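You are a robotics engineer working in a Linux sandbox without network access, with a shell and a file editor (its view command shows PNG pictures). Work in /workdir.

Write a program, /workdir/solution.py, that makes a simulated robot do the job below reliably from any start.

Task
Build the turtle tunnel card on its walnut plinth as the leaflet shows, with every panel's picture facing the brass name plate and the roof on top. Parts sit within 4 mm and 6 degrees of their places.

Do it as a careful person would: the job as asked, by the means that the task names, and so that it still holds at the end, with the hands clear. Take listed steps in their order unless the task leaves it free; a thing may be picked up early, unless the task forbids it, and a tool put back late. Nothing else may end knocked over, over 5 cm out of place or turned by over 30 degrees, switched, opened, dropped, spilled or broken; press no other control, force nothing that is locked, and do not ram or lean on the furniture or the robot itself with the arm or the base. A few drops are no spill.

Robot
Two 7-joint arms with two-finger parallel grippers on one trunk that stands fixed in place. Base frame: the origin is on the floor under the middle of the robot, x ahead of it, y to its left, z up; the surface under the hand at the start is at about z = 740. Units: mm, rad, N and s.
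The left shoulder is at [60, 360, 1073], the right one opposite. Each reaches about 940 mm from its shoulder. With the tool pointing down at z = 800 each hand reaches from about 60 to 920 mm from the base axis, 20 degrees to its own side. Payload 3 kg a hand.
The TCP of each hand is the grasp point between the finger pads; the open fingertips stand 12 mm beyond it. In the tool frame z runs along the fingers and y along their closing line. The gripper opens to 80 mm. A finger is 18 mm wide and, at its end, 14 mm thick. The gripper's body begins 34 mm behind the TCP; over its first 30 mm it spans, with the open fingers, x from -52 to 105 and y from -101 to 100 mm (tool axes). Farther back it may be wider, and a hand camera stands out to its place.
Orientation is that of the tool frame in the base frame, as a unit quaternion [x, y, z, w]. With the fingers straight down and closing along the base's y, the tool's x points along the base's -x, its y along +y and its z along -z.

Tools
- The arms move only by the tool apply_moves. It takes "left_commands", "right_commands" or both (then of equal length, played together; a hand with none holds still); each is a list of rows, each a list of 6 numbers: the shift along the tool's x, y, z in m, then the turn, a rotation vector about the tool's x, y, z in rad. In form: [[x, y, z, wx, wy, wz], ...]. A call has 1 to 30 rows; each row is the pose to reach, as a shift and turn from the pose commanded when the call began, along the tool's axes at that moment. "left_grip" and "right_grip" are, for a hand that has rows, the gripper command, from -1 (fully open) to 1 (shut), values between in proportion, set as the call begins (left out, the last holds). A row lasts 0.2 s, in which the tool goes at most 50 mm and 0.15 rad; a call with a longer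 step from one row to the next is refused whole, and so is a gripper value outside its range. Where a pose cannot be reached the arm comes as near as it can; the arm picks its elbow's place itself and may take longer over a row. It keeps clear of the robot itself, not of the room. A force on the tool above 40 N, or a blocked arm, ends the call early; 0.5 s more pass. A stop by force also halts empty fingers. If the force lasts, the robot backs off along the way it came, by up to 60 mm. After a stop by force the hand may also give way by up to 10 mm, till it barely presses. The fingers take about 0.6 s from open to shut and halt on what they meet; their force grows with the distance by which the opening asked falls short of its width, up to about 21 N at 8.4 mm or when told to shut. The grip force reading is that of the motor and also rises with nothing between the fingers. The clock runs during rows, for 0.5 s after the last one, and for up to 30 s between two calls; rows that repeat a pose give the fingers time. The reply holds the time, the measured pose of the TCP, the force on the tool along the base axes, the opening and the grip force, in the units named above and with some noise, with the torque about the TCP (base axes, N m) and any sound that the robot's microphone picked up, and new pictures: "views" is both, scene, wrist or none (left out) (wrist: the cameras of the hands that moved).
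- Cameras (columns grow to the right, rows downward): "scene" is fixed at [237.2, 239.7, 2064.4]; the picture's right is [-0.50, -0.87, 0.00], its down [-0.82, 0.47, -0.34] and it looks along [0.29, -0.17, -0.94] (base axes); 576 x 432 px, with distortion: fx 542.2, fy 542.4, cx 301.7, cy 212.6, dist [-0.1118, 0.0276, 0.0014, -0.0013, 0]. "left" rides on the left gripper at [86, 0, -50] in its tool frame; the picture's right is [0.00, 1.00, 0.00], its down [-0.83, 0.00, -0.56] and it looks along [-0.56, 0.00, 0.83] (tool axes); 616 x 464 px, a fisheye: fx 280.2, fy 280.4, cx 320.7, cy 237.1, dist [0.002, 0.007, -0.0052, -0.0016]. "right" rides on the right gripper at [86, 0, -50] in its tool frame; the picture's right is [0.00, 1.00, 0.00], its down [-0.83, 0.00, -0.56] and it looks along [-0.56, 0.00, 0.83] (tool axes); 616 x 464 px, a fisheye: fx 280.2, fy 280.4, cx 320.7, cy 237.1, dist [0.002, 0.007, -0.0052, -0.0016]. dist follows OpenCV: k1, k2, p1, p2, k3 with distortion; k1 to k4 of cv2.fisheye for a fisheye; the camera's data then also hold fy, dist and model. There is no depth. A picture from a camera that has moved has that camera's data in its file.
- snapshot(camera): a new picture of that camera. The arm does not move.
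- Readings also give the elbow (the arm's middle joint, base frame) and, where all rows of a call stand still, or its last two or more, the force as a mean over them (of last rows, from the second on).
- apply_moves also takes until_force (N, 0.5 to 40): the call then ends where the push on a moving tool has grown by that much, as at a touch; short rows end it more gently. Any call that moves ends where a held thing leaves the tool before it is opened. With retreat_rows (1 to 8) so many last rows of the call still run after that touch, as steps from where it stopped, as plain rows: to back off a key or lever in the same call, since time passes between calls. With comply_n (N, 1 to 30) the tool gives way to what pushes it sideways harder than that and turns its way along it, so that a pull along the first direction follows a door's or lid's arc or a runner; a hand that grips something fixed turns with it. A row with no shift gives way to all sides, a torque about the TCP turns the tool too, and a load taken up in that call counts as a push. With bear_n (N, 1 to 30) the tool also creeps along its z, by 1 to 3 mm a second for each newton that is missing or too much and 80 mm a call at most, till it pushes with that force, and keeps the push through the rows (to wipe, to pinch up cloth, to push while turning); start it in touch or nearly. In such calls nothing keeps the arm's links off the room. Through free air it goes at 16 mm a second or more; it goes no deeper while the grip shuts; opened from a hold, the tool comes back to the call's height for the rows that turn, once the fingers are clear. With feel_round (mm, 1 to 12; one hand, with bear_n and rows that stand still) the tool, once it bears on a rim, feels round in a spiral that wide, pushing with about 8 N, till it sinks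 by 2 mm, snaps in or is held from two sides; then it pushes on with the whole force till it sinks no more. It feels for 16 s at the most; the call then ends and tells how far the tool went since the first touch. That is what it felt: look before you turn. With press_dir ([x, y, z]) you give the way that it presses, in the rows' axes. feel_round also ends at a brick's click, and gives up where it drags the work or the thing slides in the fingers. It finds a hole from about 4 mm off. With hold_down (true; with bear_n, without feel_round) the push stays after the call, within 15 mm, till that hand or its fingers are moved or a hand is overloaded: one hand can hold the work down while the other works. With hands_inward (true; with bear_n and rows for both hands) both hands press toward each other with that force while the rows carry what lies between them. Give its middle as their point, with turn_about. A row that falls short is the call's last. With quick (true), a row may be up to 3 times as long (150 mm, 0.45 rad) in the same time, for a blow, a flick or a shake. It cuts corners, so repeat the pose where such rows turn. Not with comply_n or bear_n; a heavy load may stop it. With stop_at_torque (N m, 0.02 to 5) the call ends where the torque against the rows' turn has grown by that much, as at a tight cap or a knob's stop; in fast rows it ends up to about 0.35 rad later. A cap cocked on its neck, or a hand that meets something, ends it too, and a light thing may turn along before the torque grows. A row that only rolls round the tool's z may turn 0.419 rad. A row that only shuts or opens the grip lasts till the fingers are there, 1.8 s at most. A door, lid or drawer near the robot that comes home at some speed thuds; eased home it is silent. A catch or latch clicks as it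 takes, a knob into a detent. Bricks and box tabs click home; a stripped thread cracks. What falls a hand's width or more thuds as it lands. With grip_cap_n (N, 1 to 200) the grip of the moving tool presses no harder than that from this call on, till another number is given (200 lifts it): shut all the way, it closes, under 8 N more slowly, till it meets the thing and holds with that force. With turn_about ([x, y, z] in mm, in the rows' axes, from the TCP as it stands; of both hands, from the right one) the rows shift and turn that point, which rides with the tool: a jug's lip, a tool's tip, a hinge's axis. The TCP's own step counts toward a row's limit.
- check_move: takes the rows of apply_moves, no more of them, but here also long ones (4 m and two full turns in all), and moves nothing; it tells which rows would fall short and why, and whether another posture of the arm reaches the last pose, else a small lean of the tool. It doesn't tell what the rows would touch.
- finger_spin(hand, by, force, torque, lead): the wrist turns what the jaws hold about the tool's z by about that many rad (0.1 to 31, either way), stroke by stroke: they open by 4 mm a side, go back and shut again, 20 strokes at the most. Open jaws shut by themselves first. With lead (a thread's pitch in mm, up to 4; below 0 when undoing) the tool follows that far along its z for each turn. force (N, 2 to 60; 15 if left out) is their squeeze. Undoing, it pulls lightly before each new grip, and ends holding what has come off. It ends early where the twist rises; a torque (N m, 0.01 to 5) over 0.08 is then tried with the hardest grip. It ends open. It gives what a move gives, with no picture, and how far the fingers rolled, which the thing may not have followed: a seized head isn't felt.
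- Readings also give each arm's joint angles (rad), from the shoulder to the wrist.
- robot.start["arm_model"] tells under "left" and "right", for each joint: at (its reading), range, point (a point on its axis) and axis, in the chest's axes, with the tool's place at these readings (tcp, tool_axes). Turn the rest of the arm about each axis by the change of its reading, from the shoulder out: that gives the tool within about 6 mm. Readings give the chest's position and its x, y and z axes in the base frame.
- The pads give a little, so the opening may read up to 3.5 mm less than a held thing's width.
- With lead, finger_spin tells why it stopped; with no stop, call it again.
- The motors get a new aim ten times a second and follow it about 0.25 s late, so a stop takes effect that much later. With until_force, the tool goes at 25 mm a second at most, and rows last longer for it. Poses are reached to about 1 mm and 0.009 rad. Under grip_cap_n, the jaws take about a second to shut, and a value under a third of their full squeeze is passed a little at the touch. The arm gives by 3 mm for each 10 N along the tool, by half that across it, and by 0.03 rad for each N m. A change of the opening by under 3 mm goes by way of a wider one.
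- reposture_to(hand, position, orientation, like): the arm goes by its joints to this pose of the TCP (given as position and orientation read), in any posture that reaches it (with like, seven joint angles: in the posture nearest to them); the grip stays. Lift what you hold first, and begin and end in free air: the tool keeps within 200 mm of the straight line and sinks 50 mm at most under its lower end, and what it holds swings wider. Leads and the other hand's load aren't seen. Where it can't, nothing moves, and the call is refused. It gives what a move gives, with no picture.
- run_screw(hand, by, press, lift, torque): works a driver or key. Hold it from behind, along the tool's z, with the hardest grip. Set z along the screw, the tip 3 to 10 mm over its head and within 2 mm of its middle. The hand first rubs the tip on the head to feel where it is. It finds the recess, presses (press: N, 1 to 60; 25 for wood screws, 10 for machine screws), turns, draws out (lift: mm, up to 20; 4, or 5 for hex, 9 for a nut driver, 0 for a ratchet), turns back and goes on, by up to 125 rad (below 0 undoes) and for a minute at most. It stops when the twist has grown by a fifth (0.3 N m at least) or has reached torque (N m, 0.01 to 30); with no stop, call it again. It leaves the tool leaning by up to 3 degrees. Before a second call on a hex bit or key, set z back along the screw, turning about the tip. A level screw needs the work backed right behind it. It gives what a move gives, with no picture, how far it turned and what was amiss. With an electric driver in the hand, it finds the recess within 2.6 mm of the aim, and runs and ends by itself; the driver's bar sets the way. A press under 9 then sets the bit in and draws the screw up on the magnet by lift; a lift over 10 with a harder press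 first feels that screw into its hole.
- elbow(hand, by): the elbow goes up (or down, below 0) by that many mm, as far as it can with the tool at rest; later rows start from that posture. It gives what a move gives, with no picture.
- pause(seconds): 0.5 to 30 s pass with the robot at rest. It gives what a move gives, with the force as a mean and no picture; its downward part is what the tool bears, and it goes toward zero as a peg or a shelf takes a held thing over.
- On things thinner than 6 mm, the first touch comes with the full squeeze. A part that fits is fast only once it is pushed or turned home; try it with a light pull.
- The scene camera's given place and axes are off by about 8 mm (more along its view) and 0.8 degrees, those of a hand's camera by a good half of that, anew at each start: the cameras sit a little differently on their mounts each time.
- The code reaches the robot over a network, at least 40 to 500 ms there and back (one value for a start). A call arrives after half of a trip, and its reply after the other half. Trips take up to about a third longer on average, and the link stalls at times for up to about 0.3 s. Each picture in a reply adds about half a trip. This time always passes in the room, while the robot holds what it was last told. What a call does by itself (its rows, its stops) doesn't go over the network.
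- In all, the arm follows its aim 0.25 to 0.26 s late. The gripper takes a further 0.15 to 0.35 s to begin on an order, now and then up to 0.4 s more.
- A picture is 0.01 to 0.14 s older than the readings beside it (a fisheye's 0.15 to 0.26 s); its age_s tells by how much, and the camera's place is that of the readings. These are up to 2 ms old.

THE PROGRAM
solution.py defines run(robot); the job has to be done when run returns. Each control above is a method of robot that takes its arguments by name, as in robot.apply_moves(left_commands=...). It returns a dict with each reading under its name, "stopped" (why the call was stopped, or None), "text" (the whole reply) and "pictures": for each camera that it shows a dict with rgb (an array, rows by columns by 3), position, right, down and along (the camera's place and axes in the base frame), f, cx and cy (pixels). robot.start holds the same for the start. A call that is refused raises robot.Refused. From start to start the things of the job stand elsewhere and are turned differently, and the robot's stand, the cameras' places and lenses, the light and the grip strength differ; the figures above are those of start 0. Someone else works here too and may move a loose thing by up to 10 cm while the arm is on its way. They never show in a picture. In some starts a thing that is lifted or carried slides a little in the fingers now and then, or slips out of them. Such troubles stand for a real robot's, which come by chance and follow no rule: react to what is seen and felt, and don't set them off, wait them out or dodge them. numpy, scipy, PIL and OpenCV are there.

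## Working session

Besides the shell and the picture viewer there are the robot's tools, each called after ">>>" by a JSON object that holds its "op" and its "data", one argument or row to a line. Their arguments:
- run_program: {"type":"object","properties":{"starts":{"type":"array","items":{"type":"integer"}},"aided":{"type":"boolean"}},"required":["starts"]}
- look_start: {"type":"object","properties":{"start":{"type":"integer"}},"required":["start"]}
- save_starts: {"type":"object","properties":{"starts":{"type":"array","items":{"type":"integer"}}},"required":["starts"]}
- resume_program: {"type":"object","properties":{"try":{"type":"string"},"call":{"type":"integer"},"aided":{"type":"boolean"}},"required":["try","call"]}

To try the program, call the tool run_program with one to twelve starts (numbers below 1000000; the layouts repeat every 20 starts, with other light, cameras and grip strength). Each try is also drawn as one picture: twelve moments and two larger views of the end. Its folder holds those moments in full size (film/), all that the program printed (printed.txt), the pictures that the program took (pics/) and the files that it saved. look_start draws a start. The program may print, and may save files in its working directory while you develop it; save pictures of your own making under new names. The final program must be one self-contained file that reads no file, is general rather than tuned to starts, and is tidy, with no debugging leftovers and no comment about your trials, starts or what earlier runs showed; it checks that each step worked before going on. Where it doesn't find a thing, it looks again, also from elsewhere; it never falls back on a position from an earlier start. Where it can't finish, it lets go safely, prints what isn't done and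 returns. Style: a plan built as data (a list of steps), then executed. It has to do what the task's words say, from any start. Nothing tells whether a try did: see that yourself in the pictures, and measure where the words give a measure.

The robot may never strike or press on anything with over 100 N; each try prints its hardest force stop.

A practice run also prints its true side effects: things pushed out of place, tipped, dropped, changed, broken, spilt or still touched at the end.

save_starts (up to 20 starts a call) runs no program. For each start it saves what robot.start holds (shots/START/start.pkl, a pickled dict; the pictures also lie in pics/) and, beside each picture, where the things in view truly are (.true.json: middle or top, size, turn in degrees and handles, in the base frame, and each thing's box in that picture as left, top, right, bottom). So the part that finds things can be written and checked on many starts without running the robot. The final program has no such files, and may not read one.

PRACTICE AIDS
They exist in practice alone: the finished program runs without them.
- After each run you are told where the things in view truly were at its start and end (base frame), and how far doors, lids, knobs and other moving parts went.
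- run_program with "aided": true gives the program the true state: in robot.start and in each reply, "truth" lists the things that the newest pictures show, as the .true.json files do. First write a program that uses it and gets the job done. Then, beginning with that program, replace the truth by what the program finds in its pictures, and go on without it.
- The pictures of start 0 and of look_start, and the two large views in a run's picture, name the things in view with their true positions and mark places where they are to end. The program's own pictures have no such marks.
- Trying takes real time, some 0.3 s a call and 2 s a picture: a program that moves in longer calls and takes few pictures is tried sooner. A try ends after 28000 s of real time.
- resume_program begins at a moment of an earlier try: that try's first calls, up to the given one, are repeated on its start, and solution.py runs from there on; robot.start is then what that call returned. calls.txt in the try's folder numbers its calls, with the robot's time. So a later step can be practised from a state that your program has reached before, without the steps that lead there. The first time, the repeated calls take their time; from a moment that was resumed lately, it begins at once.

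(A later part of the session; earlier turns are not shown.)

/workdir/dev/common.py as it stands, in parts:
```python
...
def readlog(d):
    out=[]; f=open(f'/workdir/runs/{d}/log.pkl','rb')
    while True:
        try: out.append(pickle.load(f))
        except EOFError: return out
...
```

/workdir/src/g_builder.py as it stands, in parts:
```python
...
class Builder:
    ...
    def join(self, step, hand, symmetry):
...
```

>>> {"op": "run_program", "data": {
  "starts": [0,1,2,3,13,15],
  "aided": true
}}

```text
start 0: the program ran to its end; ended at 414 s after 222 calls; force stops 0; side effects: none; picture: runs/009_start0/film.png
truly, at the start (base frame, mm): grooved side wall middle [672.0, 154.0, 805.0], turned -90.0 degrees; grooved side wall middle [672.0, -94.0, 805.0], turned 90.0 degrees; cream window panel middle [720.0, -202.0, 791.0], turned -90.0 degrees; pink coral panel middle [539.0, 262.0, 791.0], turned -90.0 degrees; green turtle panel middle [720.0, 262.0, 791.0], turned -90.0 degrees; teal wave panel middle [650.0, -202.0, 791.0], turned -90.0 degrees; blue bubble panel middle [630.0, 262.0, 791.0], turned -90.0 degrees; walnut roof middle [519.0, -270.0, 764.0], turned -101.0 degrees; walnut plinth middle [629.0, 30.0, 763.0], turned -90.0 degrees; tunnel card board middle [627.0, 30.0, 752.0], turned -90.0 degrees; tunnel card leaflet middle [892.0, 30.0, 873.0], turned -90.0 degrees
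truly, at the end (base frame, mm): grooved side wall middle [637.0, 87.0, 813.0], turned -90.0 degrees; grooved side wall middle [637.0, -26.0, 813.0], turned 90.0 degrees; cream window panel middle [602.0, 30.0, 815.0], turned -90.0 degrees; pink coral panel middle [619.0, 30.0, 815.0], turned -90.0 degrees; green turtle panel middle [638.0, 30.0, 815.0], turned -90.0 degrees; teal wave panel middle [656.0, 30.0, 815.0], turned -90.0 degrees; walnut roof middle [637.0, 31.0, 870.0], turned -89.0 degrees
tle pink coral [-18.55   0.62  87.48   0.24   0.01   0.03] sup 0.96 moved [0.16 0.08]
   [166 t=313.4] left at [620.2  30.1 922.8] F [ 0.  -0.3  0.7] w 1.9 
   [167 t=317.6] left at [619.7  30.1 855.2] F [-0.5  0.1  0.9] w 1.9 
   [168 t=319.8] left at [619.3  30.2 847.8] F [ 0.2 -0.4  0.5] w 1.9 STOP stopped in row 8 (left hand): the force on the tool changed by as much as was asked; the c
   [169 t=322.0] left at [618.6  29.4 849.2] F [-3.2  0.8  3.8] w 6.9 
   [173] settle pink coral [-17.45   0.48   1.06   0.27   0.23   0.07] sup 1.00 moved [0.52 0.38]
== cream window panel [173 t=325.5 cpu=45] right [  0.   0.  74. 180.   0. -90.]
   [178] settle cream wind [  84.96 -232.19  -22.38   -0.09   -4.32   -0.25] sup 0.92 moved [0.38 1.38]
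   [180 t=341.7] right at [ 717.4 -201.6  824.3] F [-0.9  1.5  0.5] w 23.8 
   [181 t=343.4] right at [ 717.4 -201.8  824.3] F [-1.1  0.3 -0.2] w 1.6 
   [185] settle cream wind [-36.46   1.28 113.02   0.34  -0.29  -0.01] sup 0.98 moved [0.6  0.24]
   [188] settle cream wind [-36.16   0.09  86.73  -0.03  -0.31   0.03] sup 0.96 moved [0.44 0.22]
   [190 t=357.0] right at [601.6  29.2 924.2] F [-0.9  0.  -0.6] w 1.6 
   [191 t=361.2] right at [601.2  29.1 857.4] F [-0.1  0.  -0.5] w 1.6 
   [192 t=363.9] right at [601.2  29.6 848.4] F [0.3 0.1 1.5] w 1.6 
   [193 t=365.7] right at [600.7  30.  849.1] F [-2.4  0.6  4.3] w 5.2 
   [197] settle cream wind [-36.    -0.13   0.97  -0.31  -0.16   0.16] sup 0.92 moved [0.25 0.39]
== roof [197 t=369.1 cpu=45] right [  0.    0.   20.5 180.    0.   90. ]
   [202] settle roof       [-117.74 -300.01  -23.35    0.11    0.53  168.87] sup 0.73 moved [0.9  0.63]
   [204 t=383.0] right at [ 518.8 -269.7  771.9] F [-0.6  0.2  0.7] w 39.6 
   [205 t=384.9] right at [ 518.8 -269.8  771.9] F [-0.1 -0.5  0. ] w 13.9 
   [209] settle roof       [ -0.14  -0.4  122.69  -0.25   0.1  179.86] sup 0.88 moved [0.99 0.34]
   [212] settle roof       [  -0.38   -0.65   97.79   -0.41   -0.09 -180.  ] sup 0.77 moved [0.29 0.17]
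   [214 t=399.6] right at [637.4  30.9 880.6] F [ 0.4 -0.4 -0.2] w 13.9 
   [215 t=401.0] right at [637.7  31.  879.6] F [ 0.6  0.4 -0.5] w 13.9 
   [216 t=402.9] right at [637.6  30.9 877.5] F [ 1.  -0.2  0.2] w 13.9 STOP stopped in row 6 (right hand): the force on the tool changed by as much as was asked; the 
   [217 t=404.7] right at [637.6  30.9 877.5] F [ 0.1 -0.2  0.1] w 18.7 
   [221] settle roof       [  -0.17    0.51   82.73   -0.03    0.16 -179.57] sup 0.83 moved [0.9  0.17]

start 1: the program ran to its end; ended at 327 s after 188 calls; force stops 0; side effects: none; picture: runs/009_start1/film.png
truly, at the start (base frame, mm): grooved side wall middle [672.0, 204.0, 805.0], turned -90.0 degrees; grooved side wall middle [672.0, -44.0, 805.0], turned 90.0 degrees; cream window panel middle [719.0, -152.0, 791.0], turned -90.0 degrees; pink coral panel middle [540.0, 312.0, 791.0], turned -90.0 degrees; green turtle panel middle [720.0, 312.0, 791.0], turned -90.0 degrees; teal wave panel middle [650.0, -152.0, 791.0], turned -90.0 degrees; blue bubble panel middle [630.0, 312.0, 791.0], turned -90.0 degrees; walnut roof middle [458.0, -32.0, 761.0], turned 162.0 degrees; walnut plinth middle [629.0, 80.0, 763.0], turned -90.0 degrees; tunnel card board middle [627.0, 80.0, 752.0], turned -90.0 degrees; tunnel card leaflet middle [892.0, 80.0, 873.0], turned -90.0 degrees
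truly, at the end (base frame, mm): grooved side wall middle [636.0, 136.0, 813.0], turned -89.0 degrees; grooved side wall middle [637.0, 23.0, 813.0], turned 91.0 degrees; cream window panel middle [719.0, -152.0, 791.0], turned -90.0 degrees; pink coral panel middle [619.0, 81.0, 815.0], turned -89.0 degrees; green turtle panel middle [637.0, 81.0, 815.0], turned -89.0 degrees; teal wave panel middle [655.0, 80.0, 815.0], turned -89.0 degrees; blue bubble panel middle [673.0, 80.0, 815.0], turned -89.0 degrees; walnut roof middle [458.0, -32.0, 761.0], turned 162.0 degrees; walnut plinth middle [629.0, 80.0, 763.0], turned -89.0 degrees; tunnel card board middle [627.0, 80.0, 752.0], turned -90.0 degrees; tunnel card leaflet middle [892.0, 80.0, 873.0], turned -90.0 degrees
121 t=226.4] right at [654.4  80.7 847.6] F [-1.6 -0.3  1.2] w 7.6 
   [125] settle teal wave  [17.65 -0.96  1.4   0.07 -0.18 -0.09] sup 0.97 moved [0.41 0.41]
== green turtle panel [125 t=229.7 cpu=44] left [  0.   0.  74. 180.   0.  90.]
   [130] settle green turt [ 87.97 231.39 -23.44   0.2   -4.09  -0.54] sup 0.98 moved [1.28 0.71]
   [132 t=243.5] left at [717.4 311.1 822.3] F [ 0.1 -0.1 -1. ] w 24.3 
   [133 t=245.2] left at [717.4 311.1 822.3] F [-0.6 -0.5  0.2] w 1.9 
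   [137] settle green turt [ -0.09  -0.27 113.32  -0.09   0.11  -0.56] sup 0.97 moved [1.24 0.12]
   [140] settle green turt [ 0.7   1.13 87.7  -0.1   0.03 -0.03] sup 0.97 moved [0.27 0.07]
   [142 t=258.4] left at [638.1  78.6 921.6] F [0.5 0.7 0.2] w 1.9 
   [143 t=262.4] left at [636.4  78.5 855.9] F [1.3 0.1 0. ] w 1.9 
   [144 t=264.7] left at [636.7  80.3 847.6] F [-0.7 -0.1 -0.1] w 1.9 STOP stopped in row 8 (left hand): the force on the tool changed by as much as was asked; the c
   [145 t=266.2] left at [636.5  80.1 848. ] F [-1.2 -0.6  1.1] w 7.5 
   [149] settle green turt [-0.21  0.27  1.3   0.14  0.07 -0.18] sup 0.94 moved [0.3  0.18]
== pink coral panel [149 t=269.5 cpu=45] left [  0.   0.  74. 180.   0.  90.]
   [154] settle pink coral [-91.98 233.43 -23.44   0.1   -4.39  -0.42] sup 0.96 moved [0.73 1.57]
   [156 t=281.7] left at [537.7 311.3 823.4] F [ 0.   0.8 -0.6] w 23.7 
   [157 t=283.4] left at [537.5 311.3 823.4] F [-1.2 -0.2  0.2] w 1.7 
   [161] settle pink coral [-18.27  -0.19 111.88   0.27  -0.2   -0.21] sup 0.97 moved [0.98 0.19]
   [164] settle pink coral [-18.89   1.4   86.24  -0.1    0.18  -0.04] sup 0.95 moved [0.21 0.06]
   [166 t=296.5] left at [619.4  78.8 923.6] F [-0.3 -0.4 -0.5] w 1.7 
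   [167 t=299.9] left at [618.9  78.6 887.4] F [-0.2 -0.3 -0.7] w 1.7 
   [168 t=302.1] left at [618.3  79.8 883.5] F [ 1.2 -0.5  0. ] w 1.7 
   [168] TROUBLE the part stopped 35 mm short of its place
   [169 t=303.7] left at [618.3  79.8 883.5] F [ 0.2  0.  -0.8] w 11.7 
== pink coral panel [172 t=306.5 cpu=46] left [  0.   0.  74. 180.   0.  90.]
   [177] settle pink coral [-89.55 229.5  -23.58   0.2   -8.76  -1.59] sup 0.40 moved [4.01 3.05]
   [177] TROUBLE the part is not where it was
== pink coral panel [180 t=316.7 cpu=46] left [  0.   0.  74. 180.   0.  90.]
   [185] settle pink coral [-90.83 232.45 -23.79   0.13  -6.78  -1.19] sup 0.32 moved [0.79 1.14]
   [185] TROUBLE the part is not where it was
   [188] TROUBLE pink coral panel
Not done: pink coral panel

start 2: the program ran to its end; ended at 206 s after 107 calls; force stops 0; side effects: none; picture: runs/009_start2/film.png
truly, at the start (base frame, mm): grooved side wall middle [672.0, 154.0, 805.0], turned -90.0 degrees; grooved side wall middle [672.0, -94.0, 805.0], turned 90.0 degrees; cream window panel middle [720.0, -202.0, 791.0], turned -90.0 degrees; pink coral panel middle [539.0, 262.0, 791.0], turned -90.0 degrees; green turtle panel middle [720.0, 262.0, 791.0], turned -90.0 degrees; teal wave panel middle [650.0, -202.0, 791.0], turned -90.0 degrees; blue bubble panel middle [630.0, 262.0, 791.0], turned -90.0 degrees; walnut roof middle [540.0, -233.0, 764.0], turned 8.0 degrees; walnut plinth middle [629.0, 30.0, 763.0], turned -90.0 degrees; tunnel card board middle [627.0, 30.0, 752.0], turned -90.0 degrees; tunnel card leaflet middle [892.0, 30.0, 873.0], turned -90.0 degrees
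truly, at the end (base frame, mm): grooved side wall middle [637.0, 87.0, 813.0], turned -90.0 degrees; grooved side wall middle [637.0, -26.0, 813.0], turned 90.0 degrees; cream window panel middle [720.0, -202.0, 791.0], turned -90.0 degrees; pink coral panel middle [539.0, 262.0, 791.0], turned -90.0 degrees; green turtle panel middle [720.0, 262.0, 791.0], turned -90.0 degrees; teal wave panel middle [650.0, -202.0, 791.0], turned -90.0 degrees; blue bubble panel middle [590.0, 261.0, 758.0], turned -90.0 degrees; walnut roof middle [540.0, -233.0, 764.0], turned 8.0 degrees; walnut plinth middle [629.0, 30.0, 763.0], turned -90.0 degrees; tunnel card board middle [627.0, 30.0, 752.0], turned -90.0 degrees; tunnel card leaflet middle [892.0, 30.0, 873.0], turned -90.0 degrees
 [47 t=111.6] left at [637.3  86.6 851.2] F [ 0.1 -0.9 -0.5] w 11.7 
   [48 t=114.0] left at [637.4  86.8 844. ] F [-0.6 -0.2  0.1] w 11.7 STOP stopped in row 8 (left hand): the force on the tool changed by as much as was asked; the c
   [49 t=115.7] left at [636.6  87.5 844. ] F [-0.1 -0.4  1.3] w 16.9 
   [53] settle left wall  [-0.07 56.63  0.11 -0.1  -0.11 -0.09] sup 0.97 moved [0.15 0.18]
== right wall [53 t=119.2 cpu=40] right [  0.   0.  70. 180.   0.   0.]
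   [58] settle right wall [  34.17 -123.71   -8.52   -0.07    0.15  179.84] sup 0.88 moved [0.68 0.17]
   [60 t=132.7] right at [671.5 -93.2 834.9] F [ 0.   0.3 -0.1] w 36.0 
   [61 t=134.4] right at [671.5 -93.2 835. ] F [ 0.2 -0.4  0.3] w 11.4 
   [65] settle right wall [   2.17  -56.39   44.75   -0.06    0.35 -179.83] sup 0.97 moved [1.12 0.27]
   [68] settle right wall [  -0.22  -56.3    18.77    0.24   -0.04 -179.75] sup 0.98 moved [0.97 0.1 ]
   [70 t=147.7] right at [636.3 -26.8 851.1] F [ 0.2  0.9 -0.3] w 11.4 
   [71 t=149.1] right at [636.3 -26.7 850.9] F [ 0.   0.2 -0.3] w 11.4 
   [72 t=151.8] right at [636.2 -26.4 843.4] F [-1.2 -0.6  2.7] w 11.4 
   [73 t=153.6] right at [635.9 -26.7 841.5] F [ 0.3  0.8 -0.8] w 16.6 
   [77] settle right wall [  0.05 -56.72  -0.22  -0.16   0.32 179.91] sup 0.98 moved [0.28 0.37]
== blue bubble panel [77 t=157.1 cpu=41] left [  0.   0.  74. 180.   0.  90.]
   [82] settle blue bubbl [ -4.62 231.34 -23.52   0.2   -3.87   0.26] sup 0.94 moved [0.34 0.24]
   [84 t=172.7] left at [628.3 261.4 823. ] F [0.7 0.3 0.2] w 24.4 
   [85 t=174.5] left at [628.2 261.4 823.1] F [-0.4  0.5 -0.4] w 1.6 
   [87 t=178.9] left at [633.6 226.7 973.7] F [ 1.2 -2.5 -0.8] w 0.1 STOP stopped in row 9 (left hand): the held thing left the tool; the commanded pose is now the 
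   [87] TROUBLE a move was stopped: stopped in row 9 (left hand): the held thing left the tool; the commanded pose is now the measured one
   [88 t=180.5] left at [632.5 231.3 973.3] F [ 0.5 -0.6  0.1] w 10.0 
== blue bubble panel [91 t=182.9 cpu=42] left [  0.   0.  74. 180.   0.  90.]
   [96] settle blue bubbl [ -6.7  228.52 -23.85   0.17  -0.7    0.37] sup 0.47 moved [3.61 3.41]
   [96] TROUBLE the part is not where it was
== blue bubble panel [99 t=194.4 cpu=42] left [  0.   0.  74. 180.   0.  90.]
   [104] settle blue bubbl [ -5.31 228.71 -23.85   0.13  -1.41   1.06] sup 0.50 moved [2.92 2.82]
   [104] TROUBLE the part is not where it was
   [107] TROUBLE blue bubble panel
Not done: blue bubble panel

start 3: the program ran to its end; ended at 266 s after 138 calls; force stops 0; side effects: none; picture: runs/009_start3/film.png
truly, at the start (base frame, mm): grooved side wall middle [722.0, 254.0, 805.0], turned -90.0 degrees; grooved side wall middle [722.0, 6.0, 805.0], turned 90.0 degrees; cream window panel middle [769.0, -102.0, 791.0], turned -90.0 degrees; pink coral panel middle [590.0, 362.0, 791.0], turned -90.0 degrees; green turtle panel middle [770.0, 362.0, 791.0], turned -90.0 degrees; teal wave panel middle [700.0, -102.0, 791.0], turned -90.0 degrees; blue bubble panel middle [680.0, 362.0, 791.0], turned -90.0 degrees; walnut roof middle [541.0, -117.0, 763.0], turned -4.0 degrees; walnut plinth middle [679.0, 130.0, 763.0], turned -90.0 degrees; tunnel card board middle [677.0, 130.0, 752.0], turned -90.0 degrees
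truly, at the end (base frame, mm): grooved side wall middle [687.0, 187.0, 813.0], turned -90.0 degrees; grooved side wall middle [687.0, 73.0, 813.0], turned 90.0 degrees; cream window panel middle [769.0, -102.0, 791.0], turned -90.0 degrees; pink coral panel middle [590.0, 362.0, 791.0], turned -90.0 degrees; green turtle panel middle [770.0, 362.0, 791.0], turned -90.0 degrees; teal wave panel middle [704.0, 132.0, 815.0], turned -90.0 degrees; blue bubble panel middle [723.0, 130.0, 815.0], turned -90.0 degrees; walnut roof middle [541.0, -117.0, 763.0], turned -4.0 degrees; walnut plinth middle [679.0, 130.0, 763.0], turned -90.0 degrees; tunnel card board middle [677.0, 130.0, 752.0], turned -90.0 degrees; tunnel card leaflet middle [942.0, 130.0, 873.0], turned -90.0 degrees
w 12.0 STOP stopped in row 8 (right hand): the force on the tool changed by as much as was asked; the 
   [73 t=158.3] right at [686.9  73.5 843.9] F [ 0.3 -0.1  0. ] w 16.8 
   [77] settle right wall [  0.58 -56.6   -0.4   -0.29   0.3  179.82] sup 0.91 moved [0.71 0.45]
== blue bubble panel [77 t=162.0 cpu=40] left [  0.   0.  74. 180.   0.  90.]
   [82] settle blue bubbl [ -4.36 231.54 -23.76   0.16  -4.     0.2 ] sup 0.92 moved [0.07 0.6 ]
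   [84 t=176.7] left at [677.2 361.3 823. ] F [-0.7 -0.8 -0.1] w 23.4 
   [85 t=178.5] left at [677.4 361.3 823.1] F [ 0.9 -0.2  0.2] w 1.7 
   [89] settle blue bubbl [ 36.2    0.95 113.2   -0.43   0.06   0.13] sup 0.99 moved [0.67 0.16]
   [92] settle blue bubbl [36.91  1.42 87.17 -0.08 -0.17  0.11] sup 0.96 moved [0.54 0.04]
   [94 t=193.0] left at [723.  129.7 923.9] F [ 0.3 -0.5 -0.8] w 1.7 
   [95 t=197.3] left at [722.8 129.6 856.2] F [ 0.7 -0.2  0.2] w 1.7 
   [96 t=200.1] left at [722.6 129.2 847.5] F [ 0.   0.5 -0.2] w 1.7 
   [97 t=201.9] left at [722.5 129.3 847.2] F [-0.2  0.8  0.5] w 7.1 
   [101] settle blue bubbl [35.96  1.16 -0.33  0.13 -0.17  0.07] sup 1.00 moved [1.34 0.21]
== teal wave panel [101 t=205.5 cpu=42] right [   0.  -12.   74. -180.   14.  -90.]
   [106] settle teal wave  [  15.06 -230.7   -22.77   -0.01   -3.47    0.04] sup 0.85 moved [0.7  0.26]
   [108 t=221.3] right at [ 698.1 -113.7  824.2] F [ 0.  -0.2  0. ] w 24.4 
   [109 t=223.1] right at [ 698.1 -113.7  824.3] F [ 0.   0.  -0.4] w 1.7 
   [113] settle teal wave  [ 17.93   0.49 111.51  -0.31   0.06   1.2 ] sup 0.82 moved [1.39 1.05]
   [116] settle teal wave  [16.96  0.5  86.41 -0.31 -0.19  0.16] sup 0.89 moved [0.38 0.15]
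   [118 t=237.5] right at [704.2 117.9 930.9] F [0.4 0.1 1.5] w 1.7 STOP stopped in row 8 (right hand): the force on the tool changed by as much as was asked; the 
   [118] TROUBLE the part stopped 79 mm short of its place
   [120 t=240.5] right at [704.2 117.4 930.6] F [ 0.  -0.5 -0.2] w 11.7 
== teal wave panel [122 t=242.2 cpu=43] right [   0.  -12.   74. -180.   14.  -90.]
   [127] settle teal wave  [  18.04 -233.06  -22.1    -0.32   -5.61    1.48] sup 0.29 moved [2.42 2.02]
   [127] TROUBLE the part is not where it was
== teal wave panel [130 t=254.0 cpu=43] right [   0.  -12.   74. -180.   14.  -90.]
   [135] settle teal wave  [  16.58 -230.69  -22.07   -0.07   -3.07   -1.83] sup 0.34 moved [1.39 2.15]
   [135] TROUBLE the part is not where it was
   [138] TROUBLE teal wave panel
Not done: teal wave panel

start 13: the program ran to its end; ended at 153 s after 90 calls; force stops 0; side effects: none; picture: runs/009_start13/film.png
truly, at the start (base frame, mm): grooved side wall middle [672.0, 254.0, 805.0], turned -90.0 degrees; grooved side wall middle [672.0, 6.0, 805.0], turned 90.0 degrees; cream window panel middle [719.0, -102.0, 791.0], turned -90.0 degrees; pink coral panel middle [540.0, 362.0, 791.0], turned -90.0 degrees; green turtle panel middle [720.0, 362.0, 791.0], turned -90.0 degrees; teal wave panel middle [650.0, -102.0, 791.0], turned -90.0 degrees; blue bubble panel middle [630.0, 362.0, 791.0], turned -90.0 degrees; walnut roof middle [464.0, 61.0, 761.0], turned 121.0 degrees; walnut plinth middle [629.0, 130.0, 763.0], turned -90.0 degrees; tunnel card leaflet middle [892.0, 130.0, 873.0], turned -90.0 degrees; tunnel card board middle [627.0, 130.0, 752.0], turned -90.0 degrees
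truly, at the end (base frame, mm): grooved side wall middle [637.0, 187.0, 813.0], turned -90.0 degrees; grooved side wall middle [637.0, 74.0, 813.0], turned 90.0 degrees; cream window panel middle [719.0, -102.0, 791.0], turned -90.0 degrees; pink coral panel middle [540.0, 362.0, 791.0], turned -90.0 degrees; green turtle panel middle [720.0, 362.0, 791.0], turned -90.0 degrees; teal wave panel middle [650.0, -102.0, 791.0], turned -90.0 degrees; blue bubble panel middle [630.0, 362.0, 791.0], turned -90.0 degrees; walnut roof middle [464.0, 61.0, 761.0], turned 121.0 degrees; walnut plinth middle [630.0, 130.0, 763.0], turned -90.0 degrees; tunnel card board middle [627.0, 130.0, 752.0], turned -90.0 degrees; tunnel card leaflet middle [892.0, 130.0, 873.0], turned -90.0 degrees
0.09] sup 0.80 moved [2.65 1.6 ]
   [29] settle cream wind [  85.21 -232.31  -23.03    0.03   -3.15   -0.11] sup 0.92 moved [14.02  7.15]
   [29] settle roof       [-171.72  -68.75  -26.92   -2.8    -4.54   30.96] sup 0.85 moved [4.12 5.4 ]
== left wall [29 t=45.9 cpu=39] left [  0.   0.  70. 180.   0. 180.]
   [34] settle left wall  [ 35.01 124.05  -6.93   0.17  -0.12   0.11] sup 0.96 moved [0.53 0.19]
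   [36 t=87.5] left at [673.4 255.5 836.5] F [-0.1 -0.5 -0.6] w 36.0 
   [37 t=89.3] left at [673.4 255.3 836.6] F [ 0.1 -0.1 -0.2] w 11.8 
   [41] settle left wall  [-0.48 57.26 46.31  0.05  0.21  0.24] sup 0.93 moved [1.77 0.26]
   [44] settle left wall  [ 0.24 56.53 18.45  0.07  0.16  0.23] sup 0.95 moved [0.18 0.03]
   [46 t=100.6] left at [638.9 186.7 851.7] F [-0.8  1.  -0.5] w 11.8 
   [47 t=101.8] left at [638.9 186.8 850.5] F [-0.2  1.1 -0.7] w 11.8 
   [48 t=103.9] left at [638.7 186.9 844.7] F [ 0.8  0.6 -0.3] w 11.8 STOP stopped in row 8 (left hand): the force on the tool changed by as much as was asked; the c
   [49 t=105.3] left at [639.8 187.4 844.7] F [-0.3 -0.6 -0.6] w 16.6 
   [53] settle left wall  [ 0.27 56.22  1.01  0.21 -0.09  0.01] sup 0.93 moved [1.1  0.23]
== right wall [53 t=108.5 cpu=40] right [  0.   0.  70. 180.   0.   0.]
   [58] settle right wall [  35.02 -123.92   -7.78    0.05    0.53  179.65] sup 0.90 moved [0.81 0.52]
   [60 t=120.0] right at [673.4   5.9 836.4] F [-0.8  0.3  0. ] w 35.6 
   [61 t=121.6] right at [672.7   5.8 836.7] F [-0.7  0.8  0.1] w 11.7 
   [65] settle right wall [  -0.09  -56.4    43.53   -0.41   -0.11 -179.64] sup 0.97 moved [1.52 0.33]
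   [68] settle right wall [  0.24 -56.76  19.6   -0.    -0.04 179.78] sup 0.94 moved [0.76 0.16]
   [70 t=132.5] right at [638.2  74.4 858.8] F [-0.1 -0.4 -0.9] w 11.7 STOP stopped in row 7 (right hand): the force on the tool changed by as much as was asked; the 
   [70] TROUBLE the part stopped 15 mm short of its place
   [72 t=134.8] right at [638.3  74.4 859.1] F [0.6 1.  0.5] w 21.9 
== right wall [74 t=136.4 cpu=41] right [  0.   0.  70. 180.   0.   0.]
   [79] settle right wall [  33.98 -126.18   -8.8     0.02    0.22 -179.4 ] sup 0.28 moved [2.56 0.57]
   [79] TROUBLE the part is not where it was
== right wall [82 t=144.6 cpu=41] right [  0.   0.  70. 180.   0.   0.]
   [87] settle right wall [  33.84 -125.81   -9.42   -0.01    0.21  179.97] sup 0.27 moved [2.49 0.47]
   [87] TROUBLE the part is not where it was
   [90] TROUBLE right wall
Not done: right wall

start 15: the program ran to its end; ended at 179 s after 90 calls; force stops 0; side effects: none; picture: runs/009_start15/film.png
truly, at the start (base frame, mm): grooved side wall middle [772.0, 54.0, 805.0], turned -90.0 degrees; grooved side wall middle [772.0, -194.0, 805.0], turned 90.0 degrees; cream window panel middle [820.0, -302.0, 791.0], turned -90.0 degrees; pink coral panel middle [639.0, 162.0, 791.0], turned -90.0 degrees; green turtle panel middle [820.0, 162.0, 791.0], turned -90.0 degrees; teal wave panel middle [750.0, -302.0, 791.0], turned -90.0 degrees; blue bubble panel middle [730.0, 162.0, 791.0], turned -90.0 degrees; walnut roof middle [590.0, -342.0, 763.0], turned -57.0 degrees; walnut plinth middle [730.0, -70.0, 763.0], turned -90.0 degrees; tunnel card board middle [727.0, -70.0, 752.0], turned -90.0 degrees
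truly, at the end (base frame, mm): grooved side wall middle [737.0, -13.0, 813.0], turned -90.0 degrees; grooved side wall middle [737.0, -126.0, 813.0], turned 90.0 degrees; cream window panel middle [820.0, -302.0, 791.0], turned -90.0 degrees; pink coral panel middle [639.0, 162.0, 791.0], turned -90.0 degrees; green turtle panel middle [820.0, 162.0, 791.0], turned -90.0 degrees; teal wave panel middle [750.0, -302.0, 791.0], turned -90.0 degrees; blue bubble panel middle [730.0, 162.0, 791.0], turned -90.0 degrees; walnut roof middle [590.0, -342.0, 763.0], turned -57.0 degrees; walnut plinth middle [730.0, -70.0, 763.0], turned -90.0 degrees; tunnel card board middle [727.0, -70.0, 752.0], turned -90.0 degrees; tunnel card leaflet middle [992.0, -70.0, 873.0], turned -90.0 degrees
ved [2.44 1.46]
   [29] settle cream wind [  85.85 -232.36  -23.51    0.02   -5.96   -0.08] sup 0.90 moved [4.39 1.96]
   [29] settle roof       [-145.87 -271.94  -24.56   -3.82   -5.55   33.67] sup 0.81 moved [4.76 7.19]
== left wall [29 t=55.0 cpu=36] left [  0.   0.  70. 180.   0. 180.]
   [34] settle left wall  [ 34.91 124.    -7.08   0.02  -0.01  -0.16] sup 0.95 moved [0.92 0.18]
   [36 t=99.1] left at [772.2  55.  837.6] F [ 0.4  0.6 -0.1] w 35.9 
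   [37 t=101.1] left at [772.8  54.5 837.4] F [-0.4  0.  -0.5] w 11.6 
   [41] settle left wall  [ 0.38 56.09 44.6  -0.22 -0.21  0.27] sup 0.95 moved [0.41 0.19]
   [44] settle left wall  [ 0.45 56.35 19.11 -0.09 -0.26  0.3 ] sup 0.96 moved [0.38 0.07]
   [46 t=114.9] left at [738.1 -13.1 852.7] F [ 0.4  0.1 -0.4] w 11.6 
   [47 t=116.4] left at [738.  -13.1 852.4] F [-0.6  0.3 -0.6] w 11.6 
   [48 t=118.8] left at [738.2 -13.2 845.6] F [0.2 0.3 0.2] w 11.6 STOP stopped in row 8 (left hand): the force on the tool changed by as much as was asked; the c
   [49 t=120.6] left at [738.2 -13.2 845.5] F [ 0.6 -0.3  0.5] w 16.9 
   [53] settle left wall  [ 0.2  56.62  0.57 -0.05 -0.06 -0.04] sup 0.97 moved [0.6  0.09]
== right wall [53 t=124.3 cpu=37] right [  0.   0.  70. 180.   0.   0.]
   [58] settle right wall [  34.48 -124.11   -7.58   -0.04    0.2   179.96] sup 0.95 moved [0.56 0.11]
   [60 t=138.2] right at [ 772.  -193.8  838.1] F [-0.3 -0.4  0.6] w 36.1 
   [61 t=140.0] right at [ 772.  -193.6  838.1] F [ 0.   0.2 -0.3] w 11.6 
   [65] settle right wall [   0.69  -56.57   44.8     0.28    0.08 -179.94] sup 0.96 moved [0.69 0.31]
   [68] settle right wall [   0.15  -57.05   18.53    0.33    0.01 -179.96] sup 0.93 moved [0.06 0.03]
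   [70 t=153.5] right at [ 737.2 -126.4  859.9] F [ 0.5 -0.4 -1.4] w 11.9 STOP stopped in row 8 (right hand): the force on the tool changed by as much as was asked; the 
   [70] TROUBLE the part stopped 15 mm short of its place
   [72 t=156.4] right at [ 737.2 -126.3  860.2] F [ 0.5 -0.3 -0.6] w 21.7 
== right wall [74 t=158.2 cpu=38] right [  0.   0.  70. 180.   0.   0.]
   [79] settle right wall [  34.82 -125.37   -8.91    1.21    0.09  179.11] sup 0.31 moved [2.01 1.33]
   [79] TROUBLE the part is not where it was
== right wall [82 t=168.5 cpu=39] right [  0.   0.  70. 180.   0.   0.]
   [87] settle right wall [  35.19 -125.24   -9.52    1.44    0.02  179.89] sup 0.28 moved [2.38 1.3 ]
   [87] TROUBLE the part is not where it was
   [90] TROUBLE right wall
Not done: right wall
```

```bash
cd /workdir && grep -h -B3 -A12 TROUBLE runs/009_start0/printed.txt | cut -c1-170 | head -30; cd dev; python3 show.py 009_start2 95 96 91 92 -p; cp /tmp/m.png /tmp/m2.png; python3 -c "
import cv2; a=cv2.imread('/tmp/m.png'); cv2.imwrite('/tmp/m.png',cv2.resize(a[:928],None,fx=.6,fy=.6,interpolation=cv2.INTER_AREA))"
```

```text
no view 95 [2, 3, 6, 8, 10, 12, 14, 16, 19, 21, 23, 25, 27, 29, 32, 34, 40, 41, 43, 44, 52, 53, 56, 58, 64, 65, 67, 68, 76, 77, 80, 82, 91, 94, 96, 99, 102, 104, 107]
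no view 92 [2, 3, 6, 8, 10, 12, 14, 16, 19, 21, 23, 25, 27, 29, 32, 34, 40, 41, 43, 44, 52, 53, 56, 58, 64, 65, 67, 68, 76, 77, 80, 82, 91, 94, 96, 99, 102, 104, 107]
```

View /workdir/runs/009_start0/film.png

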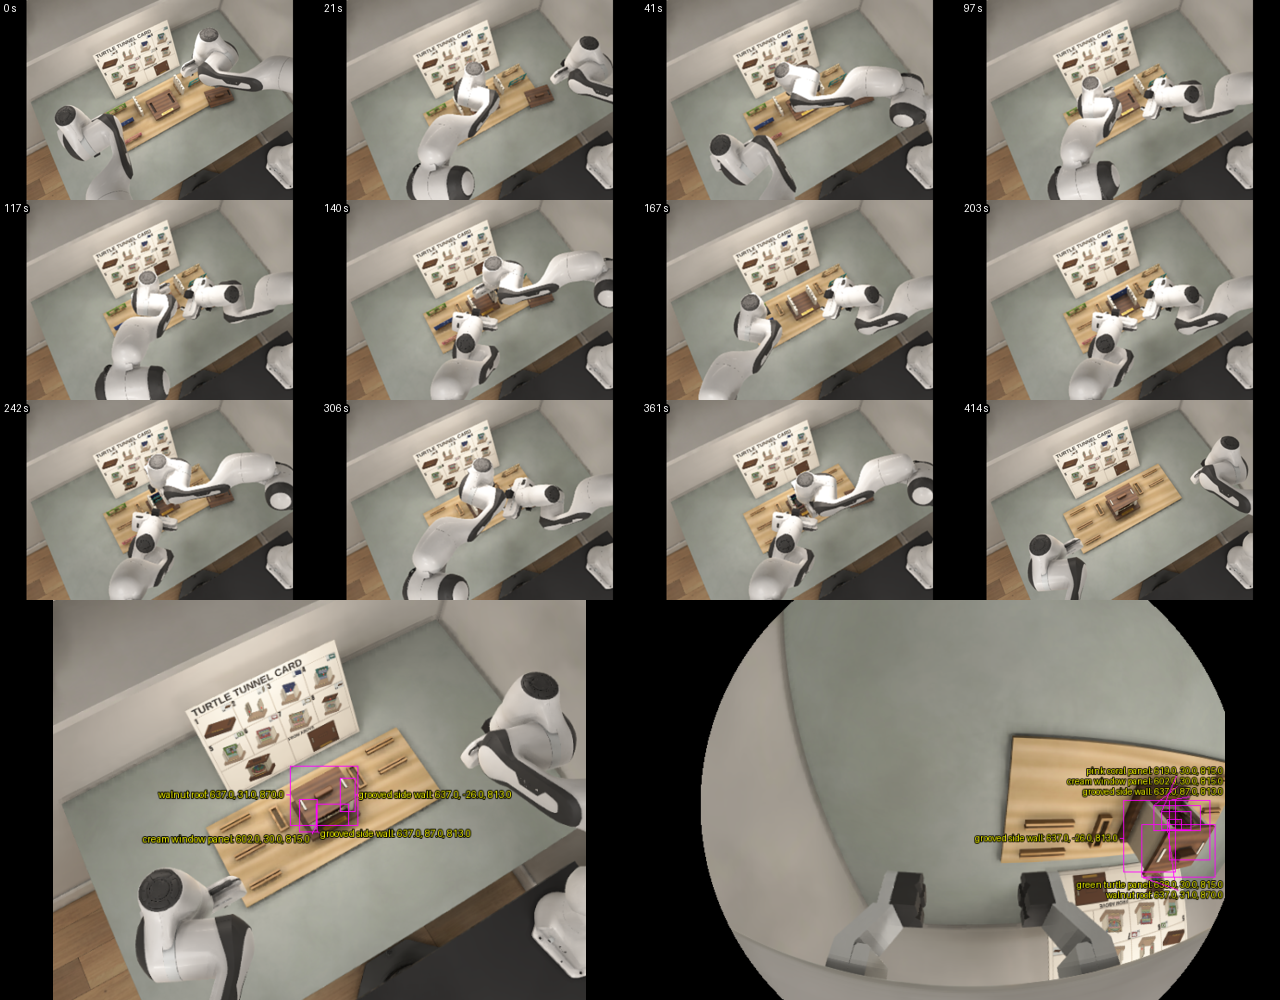

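View /tmp/m.png

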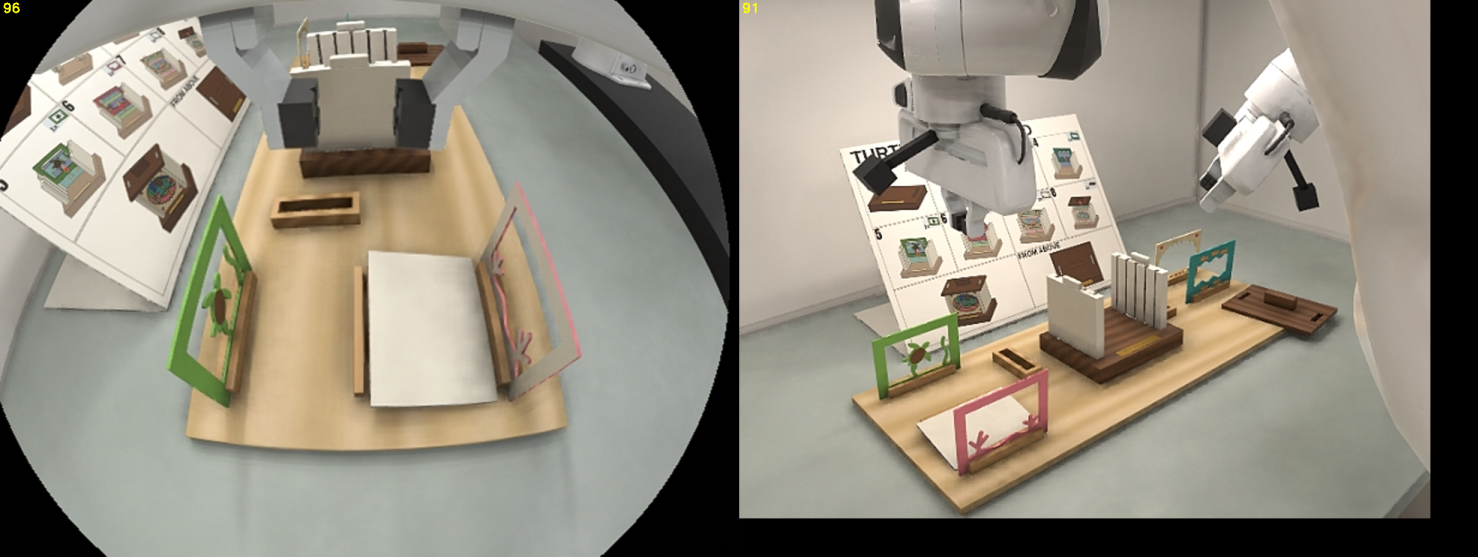

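```bash
cd /workdir/dev; python3 -c "
from common import *
log=readlog('009_start1')
for i in (166,167,168): print(i,[l for l in log[i][2]['text'].split('\n') if not l.startswith(('right','chest'))], np.round(np.array(log[i][1]['left_commands'])[:,:3]*1000,1)[[0,-1]])
log=readlog('009_start2')
for i in (85,86,87,88): print(i,[l for l in log[i][2]['text'].split('\n') if not l.startswith(('right','chest'))]); print(np.round(np.array(log[i][1]['left_commands'])[:,:3]*1000,1).tolist())
print([t for t in log[96][2]['truth'] if 'blue' in t['name']])
"; grep -A14 "^== left wall" ../runs/009_start1/printed.txt | head -30; head -12 ../runs/009_start1/printed.txt
```

```text
166 ['t: 296.5', 'left_position: [619.4, 78.8, 923.6]', 'left_orientation: [0.704, 0.71, -0.005, -0.002]', 'left_contact_force: [-0.3, -0.4, -0.5]', 'left_mean force: [0.13, -0.01, -0.39]', 'left_wrist_torque: [0.03, 0.02, 0.0]', 'left_gripper_width: 1.7', 'left_grip_force: 26.3', 'left_joint angles: [-1.864, -0.621, 2.231, 1.874, 0.609, 0.958, -1.48]', 'left_elbow: [189.8, 162.9, 1297.9]', "left joints allow a turn about the tool's z of: [2.443, -2.793]"] [[-0.  -0.   0.7]
 [-0.1 -0.  10.1]]
167 ['t: 299.9', 'left_position: [618.9, 78.6, 887.4]', 'left_orientation: [0.704, 0.71, -0.005, -0.002]', 'left_contact_force: [-0.2, -0.3, -0.7]', 'left_wrist_torque: [0.0, 0.01, 0.02]', 'left_gripper_width: 1.7', 'left_grip_force: 25.7', 'left_joint angles: [-2.349, -0.496, 2.793, 1.915, 0.244, 0.78, -1.257]', 'left_elbow: [234.0, 225.5, 1316.2]', 'left hand out of reach, approached as far as the arm can: row 9 (row 9: the arm would meet the other arm; short by 5.0 mm and 0.0 rad)', "left joints allow a turn about the tool's z of: [2.269, 0.0]"] [[ 0.   0.   2.4]
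 [ 0.2  0.1 67. ]]
168 ['t: 302.1', 'left_position: [618.3, 79.8, 883.5]', 'left_orientation: [0.704, 0.71, -0.001, -0.002]', 'left_contact_force: [1.2, -0.5, 0.0]', 'left_wrist_torque: [0.0, -0.01, -0.03]', 'left_gripper_width: 1.7', 'left_grip_force: 25.6', 'left_joint angles: [-2.403, -0.489, 2.854, 1.923, 0.194, 0.761, -1.223]', 'left_elbow: [239.1, 231.8, 1312.0]', 'left hand out of reach, approached as far as the arm can: row 6 (row 6: the arm would meet the other arm; short by 4.0 mm and 0.0 rad)', "left joints allow a turn about the tool's z of: [0.0, 0.0]"] [[ 0.   0.   0.8]
 [ 0.5  0.6 40.7]]
85 ['t: 174.5', 'left_position: [628.2, 261.4, 823.1]', 'left_orientation: [0.707, 0.706, 0.022, 0.022]', 'left_contact_force: [-0.4, 0.5, -0.4]', 'left_mean force: [-0.26, -0.14, -0.02]', 'left_wrist_torque: [-0.01, 0.06, 0.02]', 'left_gripper_width: 1.6', 'left_grip_force: 35.9', 'left_joint angles: [-0.7, 0.712, 0.859, 2.096, -0.909, 0.677, -0.803]', 'left_elbow: [288.2, 470.9, 1279.5]', "left joints allow a turn about the tool's z of: [2.967, -4.189]"]
[[-0.0, -0.0, 0.0], [-0.0, -0.0, 0.0], [-0.0, -0.0, 0.0]]
86 ['t: 176.4', 'left_position: [626.9, 261.8, 849.3]', 'left_orientation: [0.707, 0.706, 0.023, 0.023]', 'left_contact_force: [1.0, 0.7, 0.4]', 'left_wrist_torque: [-0.03, 0.03, -0.03]', 'left_gripper_width: 1.5', 'left_grip_force: 35.6', 'left_joint angles: [-0.744, 0.658, 0.915, 2.117, -0.85, 0.705, -0.838]', 'left_elbow: [276.4, 467.8, 1290.4]', "left joints allow a turn about the tool's z of: [2.967, -4.189]"]
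[[-0.0, 0.0, -3.1], [-0.0, 0.0, -9.4], [-0.0, 0.0, -15.6], [-0.0, 0.0, -21.9], [-0.0, 0.0, -25.0], [-0.0, 0.0, -25.0]]
87 ['t: 178.9', 'left_position: [633.6, 226.7, 973.7]', 'left_orientation: [0.709, 0.705, 0.017, 0.019]', 'left_contact_force: [1.2, -2.5, -0.8]', 'left_wrist_torque: [0.21, 0.05, -0.03]', 'left_gripper_width: 0.1', 'left_grip_force: 25.9', 'left_joint angles: [-0.869, 0.492, 1.178, 2.049, -0.59, 0.923, -0.955]', 'left_elbow: [229.8, 444.0, 1337.8]', "left joints allow a turn about the tool's z of: [2.967, -3.316]", 'stopped in row 9 (left hand): the held thing left the tool; the commanded pose is now the measured one']
[[0.0, 0.8, -12.5], [0.0, 2.4, -37.5], [0.0, 3.9, -62.4], [0.0, 5.5, -87.4], [0.0, 7.1, -112.4], [0.1, 7.9, -124.8], [-14.4, 10.8, -124.7], [-43.3, 16.5, -124.3], [-72.1, 22.3, -124.0], [-101.0, 28.1, -123.6], [-129.9, 33.8, -123.2], [-158.8, 39.6, -122.9], [-187.7, 45.3, -122.5], [-216.5, 51.1, -122.2], [-231.0, 54.0, -122.0], [-231.0, 53.2, -108.9], [-231.0, 53.2, -108.9]]
88 ['t: 180.5', 'left_position: [632.5, 231.3, 973.3]', 'left_orientation: [0.707, 0.707, 0.017, 0.019]', 'left_contact_force: [0.5, -0.6, 0.1]', 'left_mean force: [0.08, 0.13, -0.02]', 'left_wrist_torque: [0.0, 0.03, -0.03]', 'left_gripper_width: 10.0', 'left_grip_force: 0.2', 'left_joint angles: [-0.876, 0.489, 1.178, 2.054, -0.59, 0.922, -0.955]', 'left_elbow: [232.2, 446.8, 1337.5]', "left joints allow a turn about the tool's z of: [2.967, -3.316]"]
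[[-0.0, 0.0, 0.0], [-0.0, 0.0, 0.0], [-0.0, 0.0, 0.0]]
[{'name': 'blue bubble panel', 'centre': [590.0, 261.0, 758.0], 'size': [110.0, 2.0, 80.0], 'yaw': -90.0, 'tilt': 99, 'foot_top_z': [751.0, 766.0]}]
== left wall [29 t=48.8 cpu=38] left [  0.   0.  70. 180.   0. 180.]
   [34] settle left wall  [ 34.64 124.34  -7.79   0.15   0.03   0.15] sup 0.91 moved [0.82 0.12]
   [36 t=91.2] left at [673.8 205.5 836. ] F [ 0.6 -0.4  0.7] w 36.1 
   [37 t=92.9] left at [673.8 205.3 836. ] F [ 0.  -0.1 -0.7] w 11.6 
   [41] settle left wall  [ 0.41 57.41 44.07  0.09 -0.84  0.13] sup 0.92 moved [0.89 0.71]
   [44] settle left wall  [ 1.34 57.37 19.53  0.2  -0.06  0.2 ] sup 0.90 moved [0.16 0.08]
   [46 t=105.3] left at [638.5 136.  852.2] F [ 1.1  1.3 -0.8] w 11.6 
   [47 t=106.6] left at [638.6 136.1 852. ] F [ 0.5  0.4 -0.9] w 11.6 
   [48 t=109.2] left at [638.7 136.5 844.2] F [ 0.1 -0.1  2.4] w 11.6 
   [49 t=110.9] left at [638.3 136.6 842.6] F [0.1 0.3 0.1] w 16.9 
   [53] settle left wall  [ 0.06 56.54  0.04 -0.06 -0.17  0.03] sup 0.94 moved [0.07 0.19]
== right wall [53 t=114.2 cpu=40] right [  0.   0.  70. 180.   0.   0.]
   [58] settle right wall [  34.97 -123.7    -7.25    0.      0.27  179.74] sup 0.95 moved [0.13 0.19]
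   [60 t=126.8] right at [670.3 -43.7 838.8] F [-0.6 -0.6  0.6] w 35.7 
   [61 t=128.4] right at [670.3 -43.7 839. ] F [ 0.3  0.2 -0.1] w 12.1 
   [3] settle plinth     [635.89  74.15 768.76  -0.     0.     0.28] sup 0.99 moved [7.9  0.28]
   [3] settle plinth     [639.74  85.62 775.17   0.     0.     0.15] sup 0.87 moved [4.54 0.15]
   [29] settle left wall  [ 34.83 123.93  -7.1    0.21  -0.06   0.1 ] sup 0.87 moved [ 11.47 179.9 ]
   [29] settle right wall [  34.73 -123.77   -7.47    0.1     0.03  179.94] sup 0.86 moved [1.37 0.12]
   [29] settle blue bubbl [ -4.41 231.84 -24.17   0.01  -3.97   0.1 ] sup 0.97 moved [2.02 0.1 ]
   [29] settle teal wave  [  16.35 -232.03  -23.95    0.02   -5.57   -0.57] sup 0.89 moved [1.94 1.67]
   [29] settle green turt [ 86.05 231.96 -24.21  -0.02  -4.55  -0.1 ] sup 0.97 moved [1.81 0.56]
   [29] settle pink coral [-94.39 231.42 -23.26   0.05  -5.66   0.25] sup 0.78 moved [2.94 1.68]
   [29] settle cream wind [  86.26 -232.92  -23.23    0.02   -7.01   -0.22] sup 0.90 moved [5.37 7.01]
   [29] settle roof       [-177.57 -111.86  -27.34   -4.58   -1.73   71.8 ] sup 0.89 moved [3.27 4.91]
== left wall [29 t=48.8 cpu=38] left [  0.   0.  70. 180.   0. 180.]
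   [34] settle left wall  [ 34.64 124.34  -7.79   0.15   0.03   0.15] sup 0.91 moved [0.82 0.12]
```

```bash
cd /workdir/dev; cat > t7.py <<'E'
from common import *
for d in sys.argv[1:]:
    log=readlog(d); print(d)
    for sd in ('left','right'):
        out=[]
        for i,(n,kw,r) in enumerate(log):
            if n=='start' or (sd+'_commands' in kw and (len(kw[sd+'_commands'])>7 and 'until_force' not in kw)):
                out.append(f"{i}:{r[sd+'_elbow'][1]:.0f}")
        print('  ',sd,' '.join(out))
    for i,(n,kw,r) in enumerate(log):
        for l in r.get('text','').split('\n'):
            if 'out of reach' in l or 'would meet' in l: print('   ',i,l[:200])
E
python3 t7.py 009_start0 009_start1 009_start2 009_start3 009_start13 009_start15; python3 -c "
from common import *
s=readlog('009_start1')[0][2]
print(s['arm_model']['left']); print(s['left_joint angles'],s['right_joint angles'])"
```

```text
009_start0
   left 0:362 5:268 7:307 9:283 11:348 13:358 15:346 31:364 33:344 39:319 54:360 81:468 87:352 102:358 127:474 129:475 135:374 151:449 153:468 159:371 174:358 222:545
   right 0:-318 18:-232 20:-274 22:-229 24:-302 26:-352 28:-337 30:-308 57:-354 63:-328 78:-311 105:-413 111:-306 126:-311 175:-421 177:-421 183:-330 199:-289 201:-381 207:-314 222:-266
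009_start1
   left 0:362 5:276 7:322 9:298 11:364 13:366 15:353 31:382 33:358 39:336 54:405 81:454 87:368 102:405 127:457 129:465 135:377 151:312 153:392 159:170 174:383 176:332 182:395 184:326
   right 0:-310 18:-212 20:-260 22:-202 24:-274 26:-344 28:-334 30:-287 57:-315 63:-286 78:-294 105:-418 111:-275 126:-289
    167 left hand out of reach, approached as far as the arm can: row 9 (row 9: the arm would meet the other arm; short by 5.0 mm and 0.0 rad)
    168 left hand out of reach, approached as far as the arm can: row 6 (row 6: the arm would meet the other arm; short by 4.0 mm and 0.0 rad)
009_start2
   left 0:355 5:263 7:310 9:274 11:341 13:361 15:347 31:363 33:337 39:314 54:364 81:467 87:444 93:434 95:464 101:432 103:465
   right 0:-313 18:-227 20:-274 22:-226 24:-297 26:-349 28:-335 30:-308 57:-343 63:-319 78:-313
009_start3
   left 0:359 1:343 5:294 7:352 9:307 11:375 13:395 15:371 17:336 31:386 33:361 39:342 54:437 81:443 87:362 102:444
   right 0:-344 1:-357 18:-162 20:-221 22:-187 24:-214 26:-321 28:-299 30:-266 57:-248 63:-219 78:-271 105:-404 111:-246 124:-358 126:-404 132:-357 134:-402
009_start13
   left 0:359 7:350 9:326 11:387 13:374 15:351 31:399 33:378 39:354 54:446
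   right 0:-304 18:-184 20:-241 22:-188 24:-237 26:-335 28:-319 30:-282 57:-284 63:-253 76:-325 78:-281 84:-323 86:-280
009_start15
   left 0:342 5:194 7:259 9:216 11:250 13:358 15:321 17:342 31:298 33:254 39:230 54:306
   right 0:-337 4:-372 18:-251 20:-321 22:-255 24:-318 26:-391 28:-366 30:-400 57:-332 63:-310 76:-370 78:-325 84:-370 86:-327
{'at': [0.03264, -0.36949, 0.00471, 2.58169, 0.00209, 0.92939, 0.03578], 'range': [[-2.86234, 2.86234], [-1.72788, 1.72788], [-2.86234, 2.86234], [0.10472, 3.03687], [-2.86234, 2.86234], [-0.57596, 3.12414], [-3.64774, 2.07694]], 'point': [[60.0, 360.0, 0.0], [60.0, 360.0, 0.0], [-54.0, 363.7, 294.7], [22.8, 360.8, 324.5], [379.7, 347.9, 160.8], [379.7, 347.9, 160.8], [467.6, 344.8, 53.8]], 'axis': [[0.0, 0.0, -1.0], [0.0325, 0.9995, 0.0], [0.3609, -0.0117, -0.9325], [0.0369, 0.9993, 0.0017], [-0.8007, 0.0286, 0.5983], [0.0357, 0.9994, 0.0], [0.0001, 0.0, 1.0]], 'slides': [False, False, False, False, False, False, False], 'tcp': [467.6, 344.8, -46.2], 'tool_axes': [[-1.0, 0.0, 0.0001], [0.0, 1.0, 0.0], [-0.0001, 0.0, -1.0]]}
[0.033, -0.37, 0.005, 2.581, 0.002, 0.93, 0.035] [0.225, 0.344, 0.084, 1.74, -0.033, 1.059, 0.319]
```

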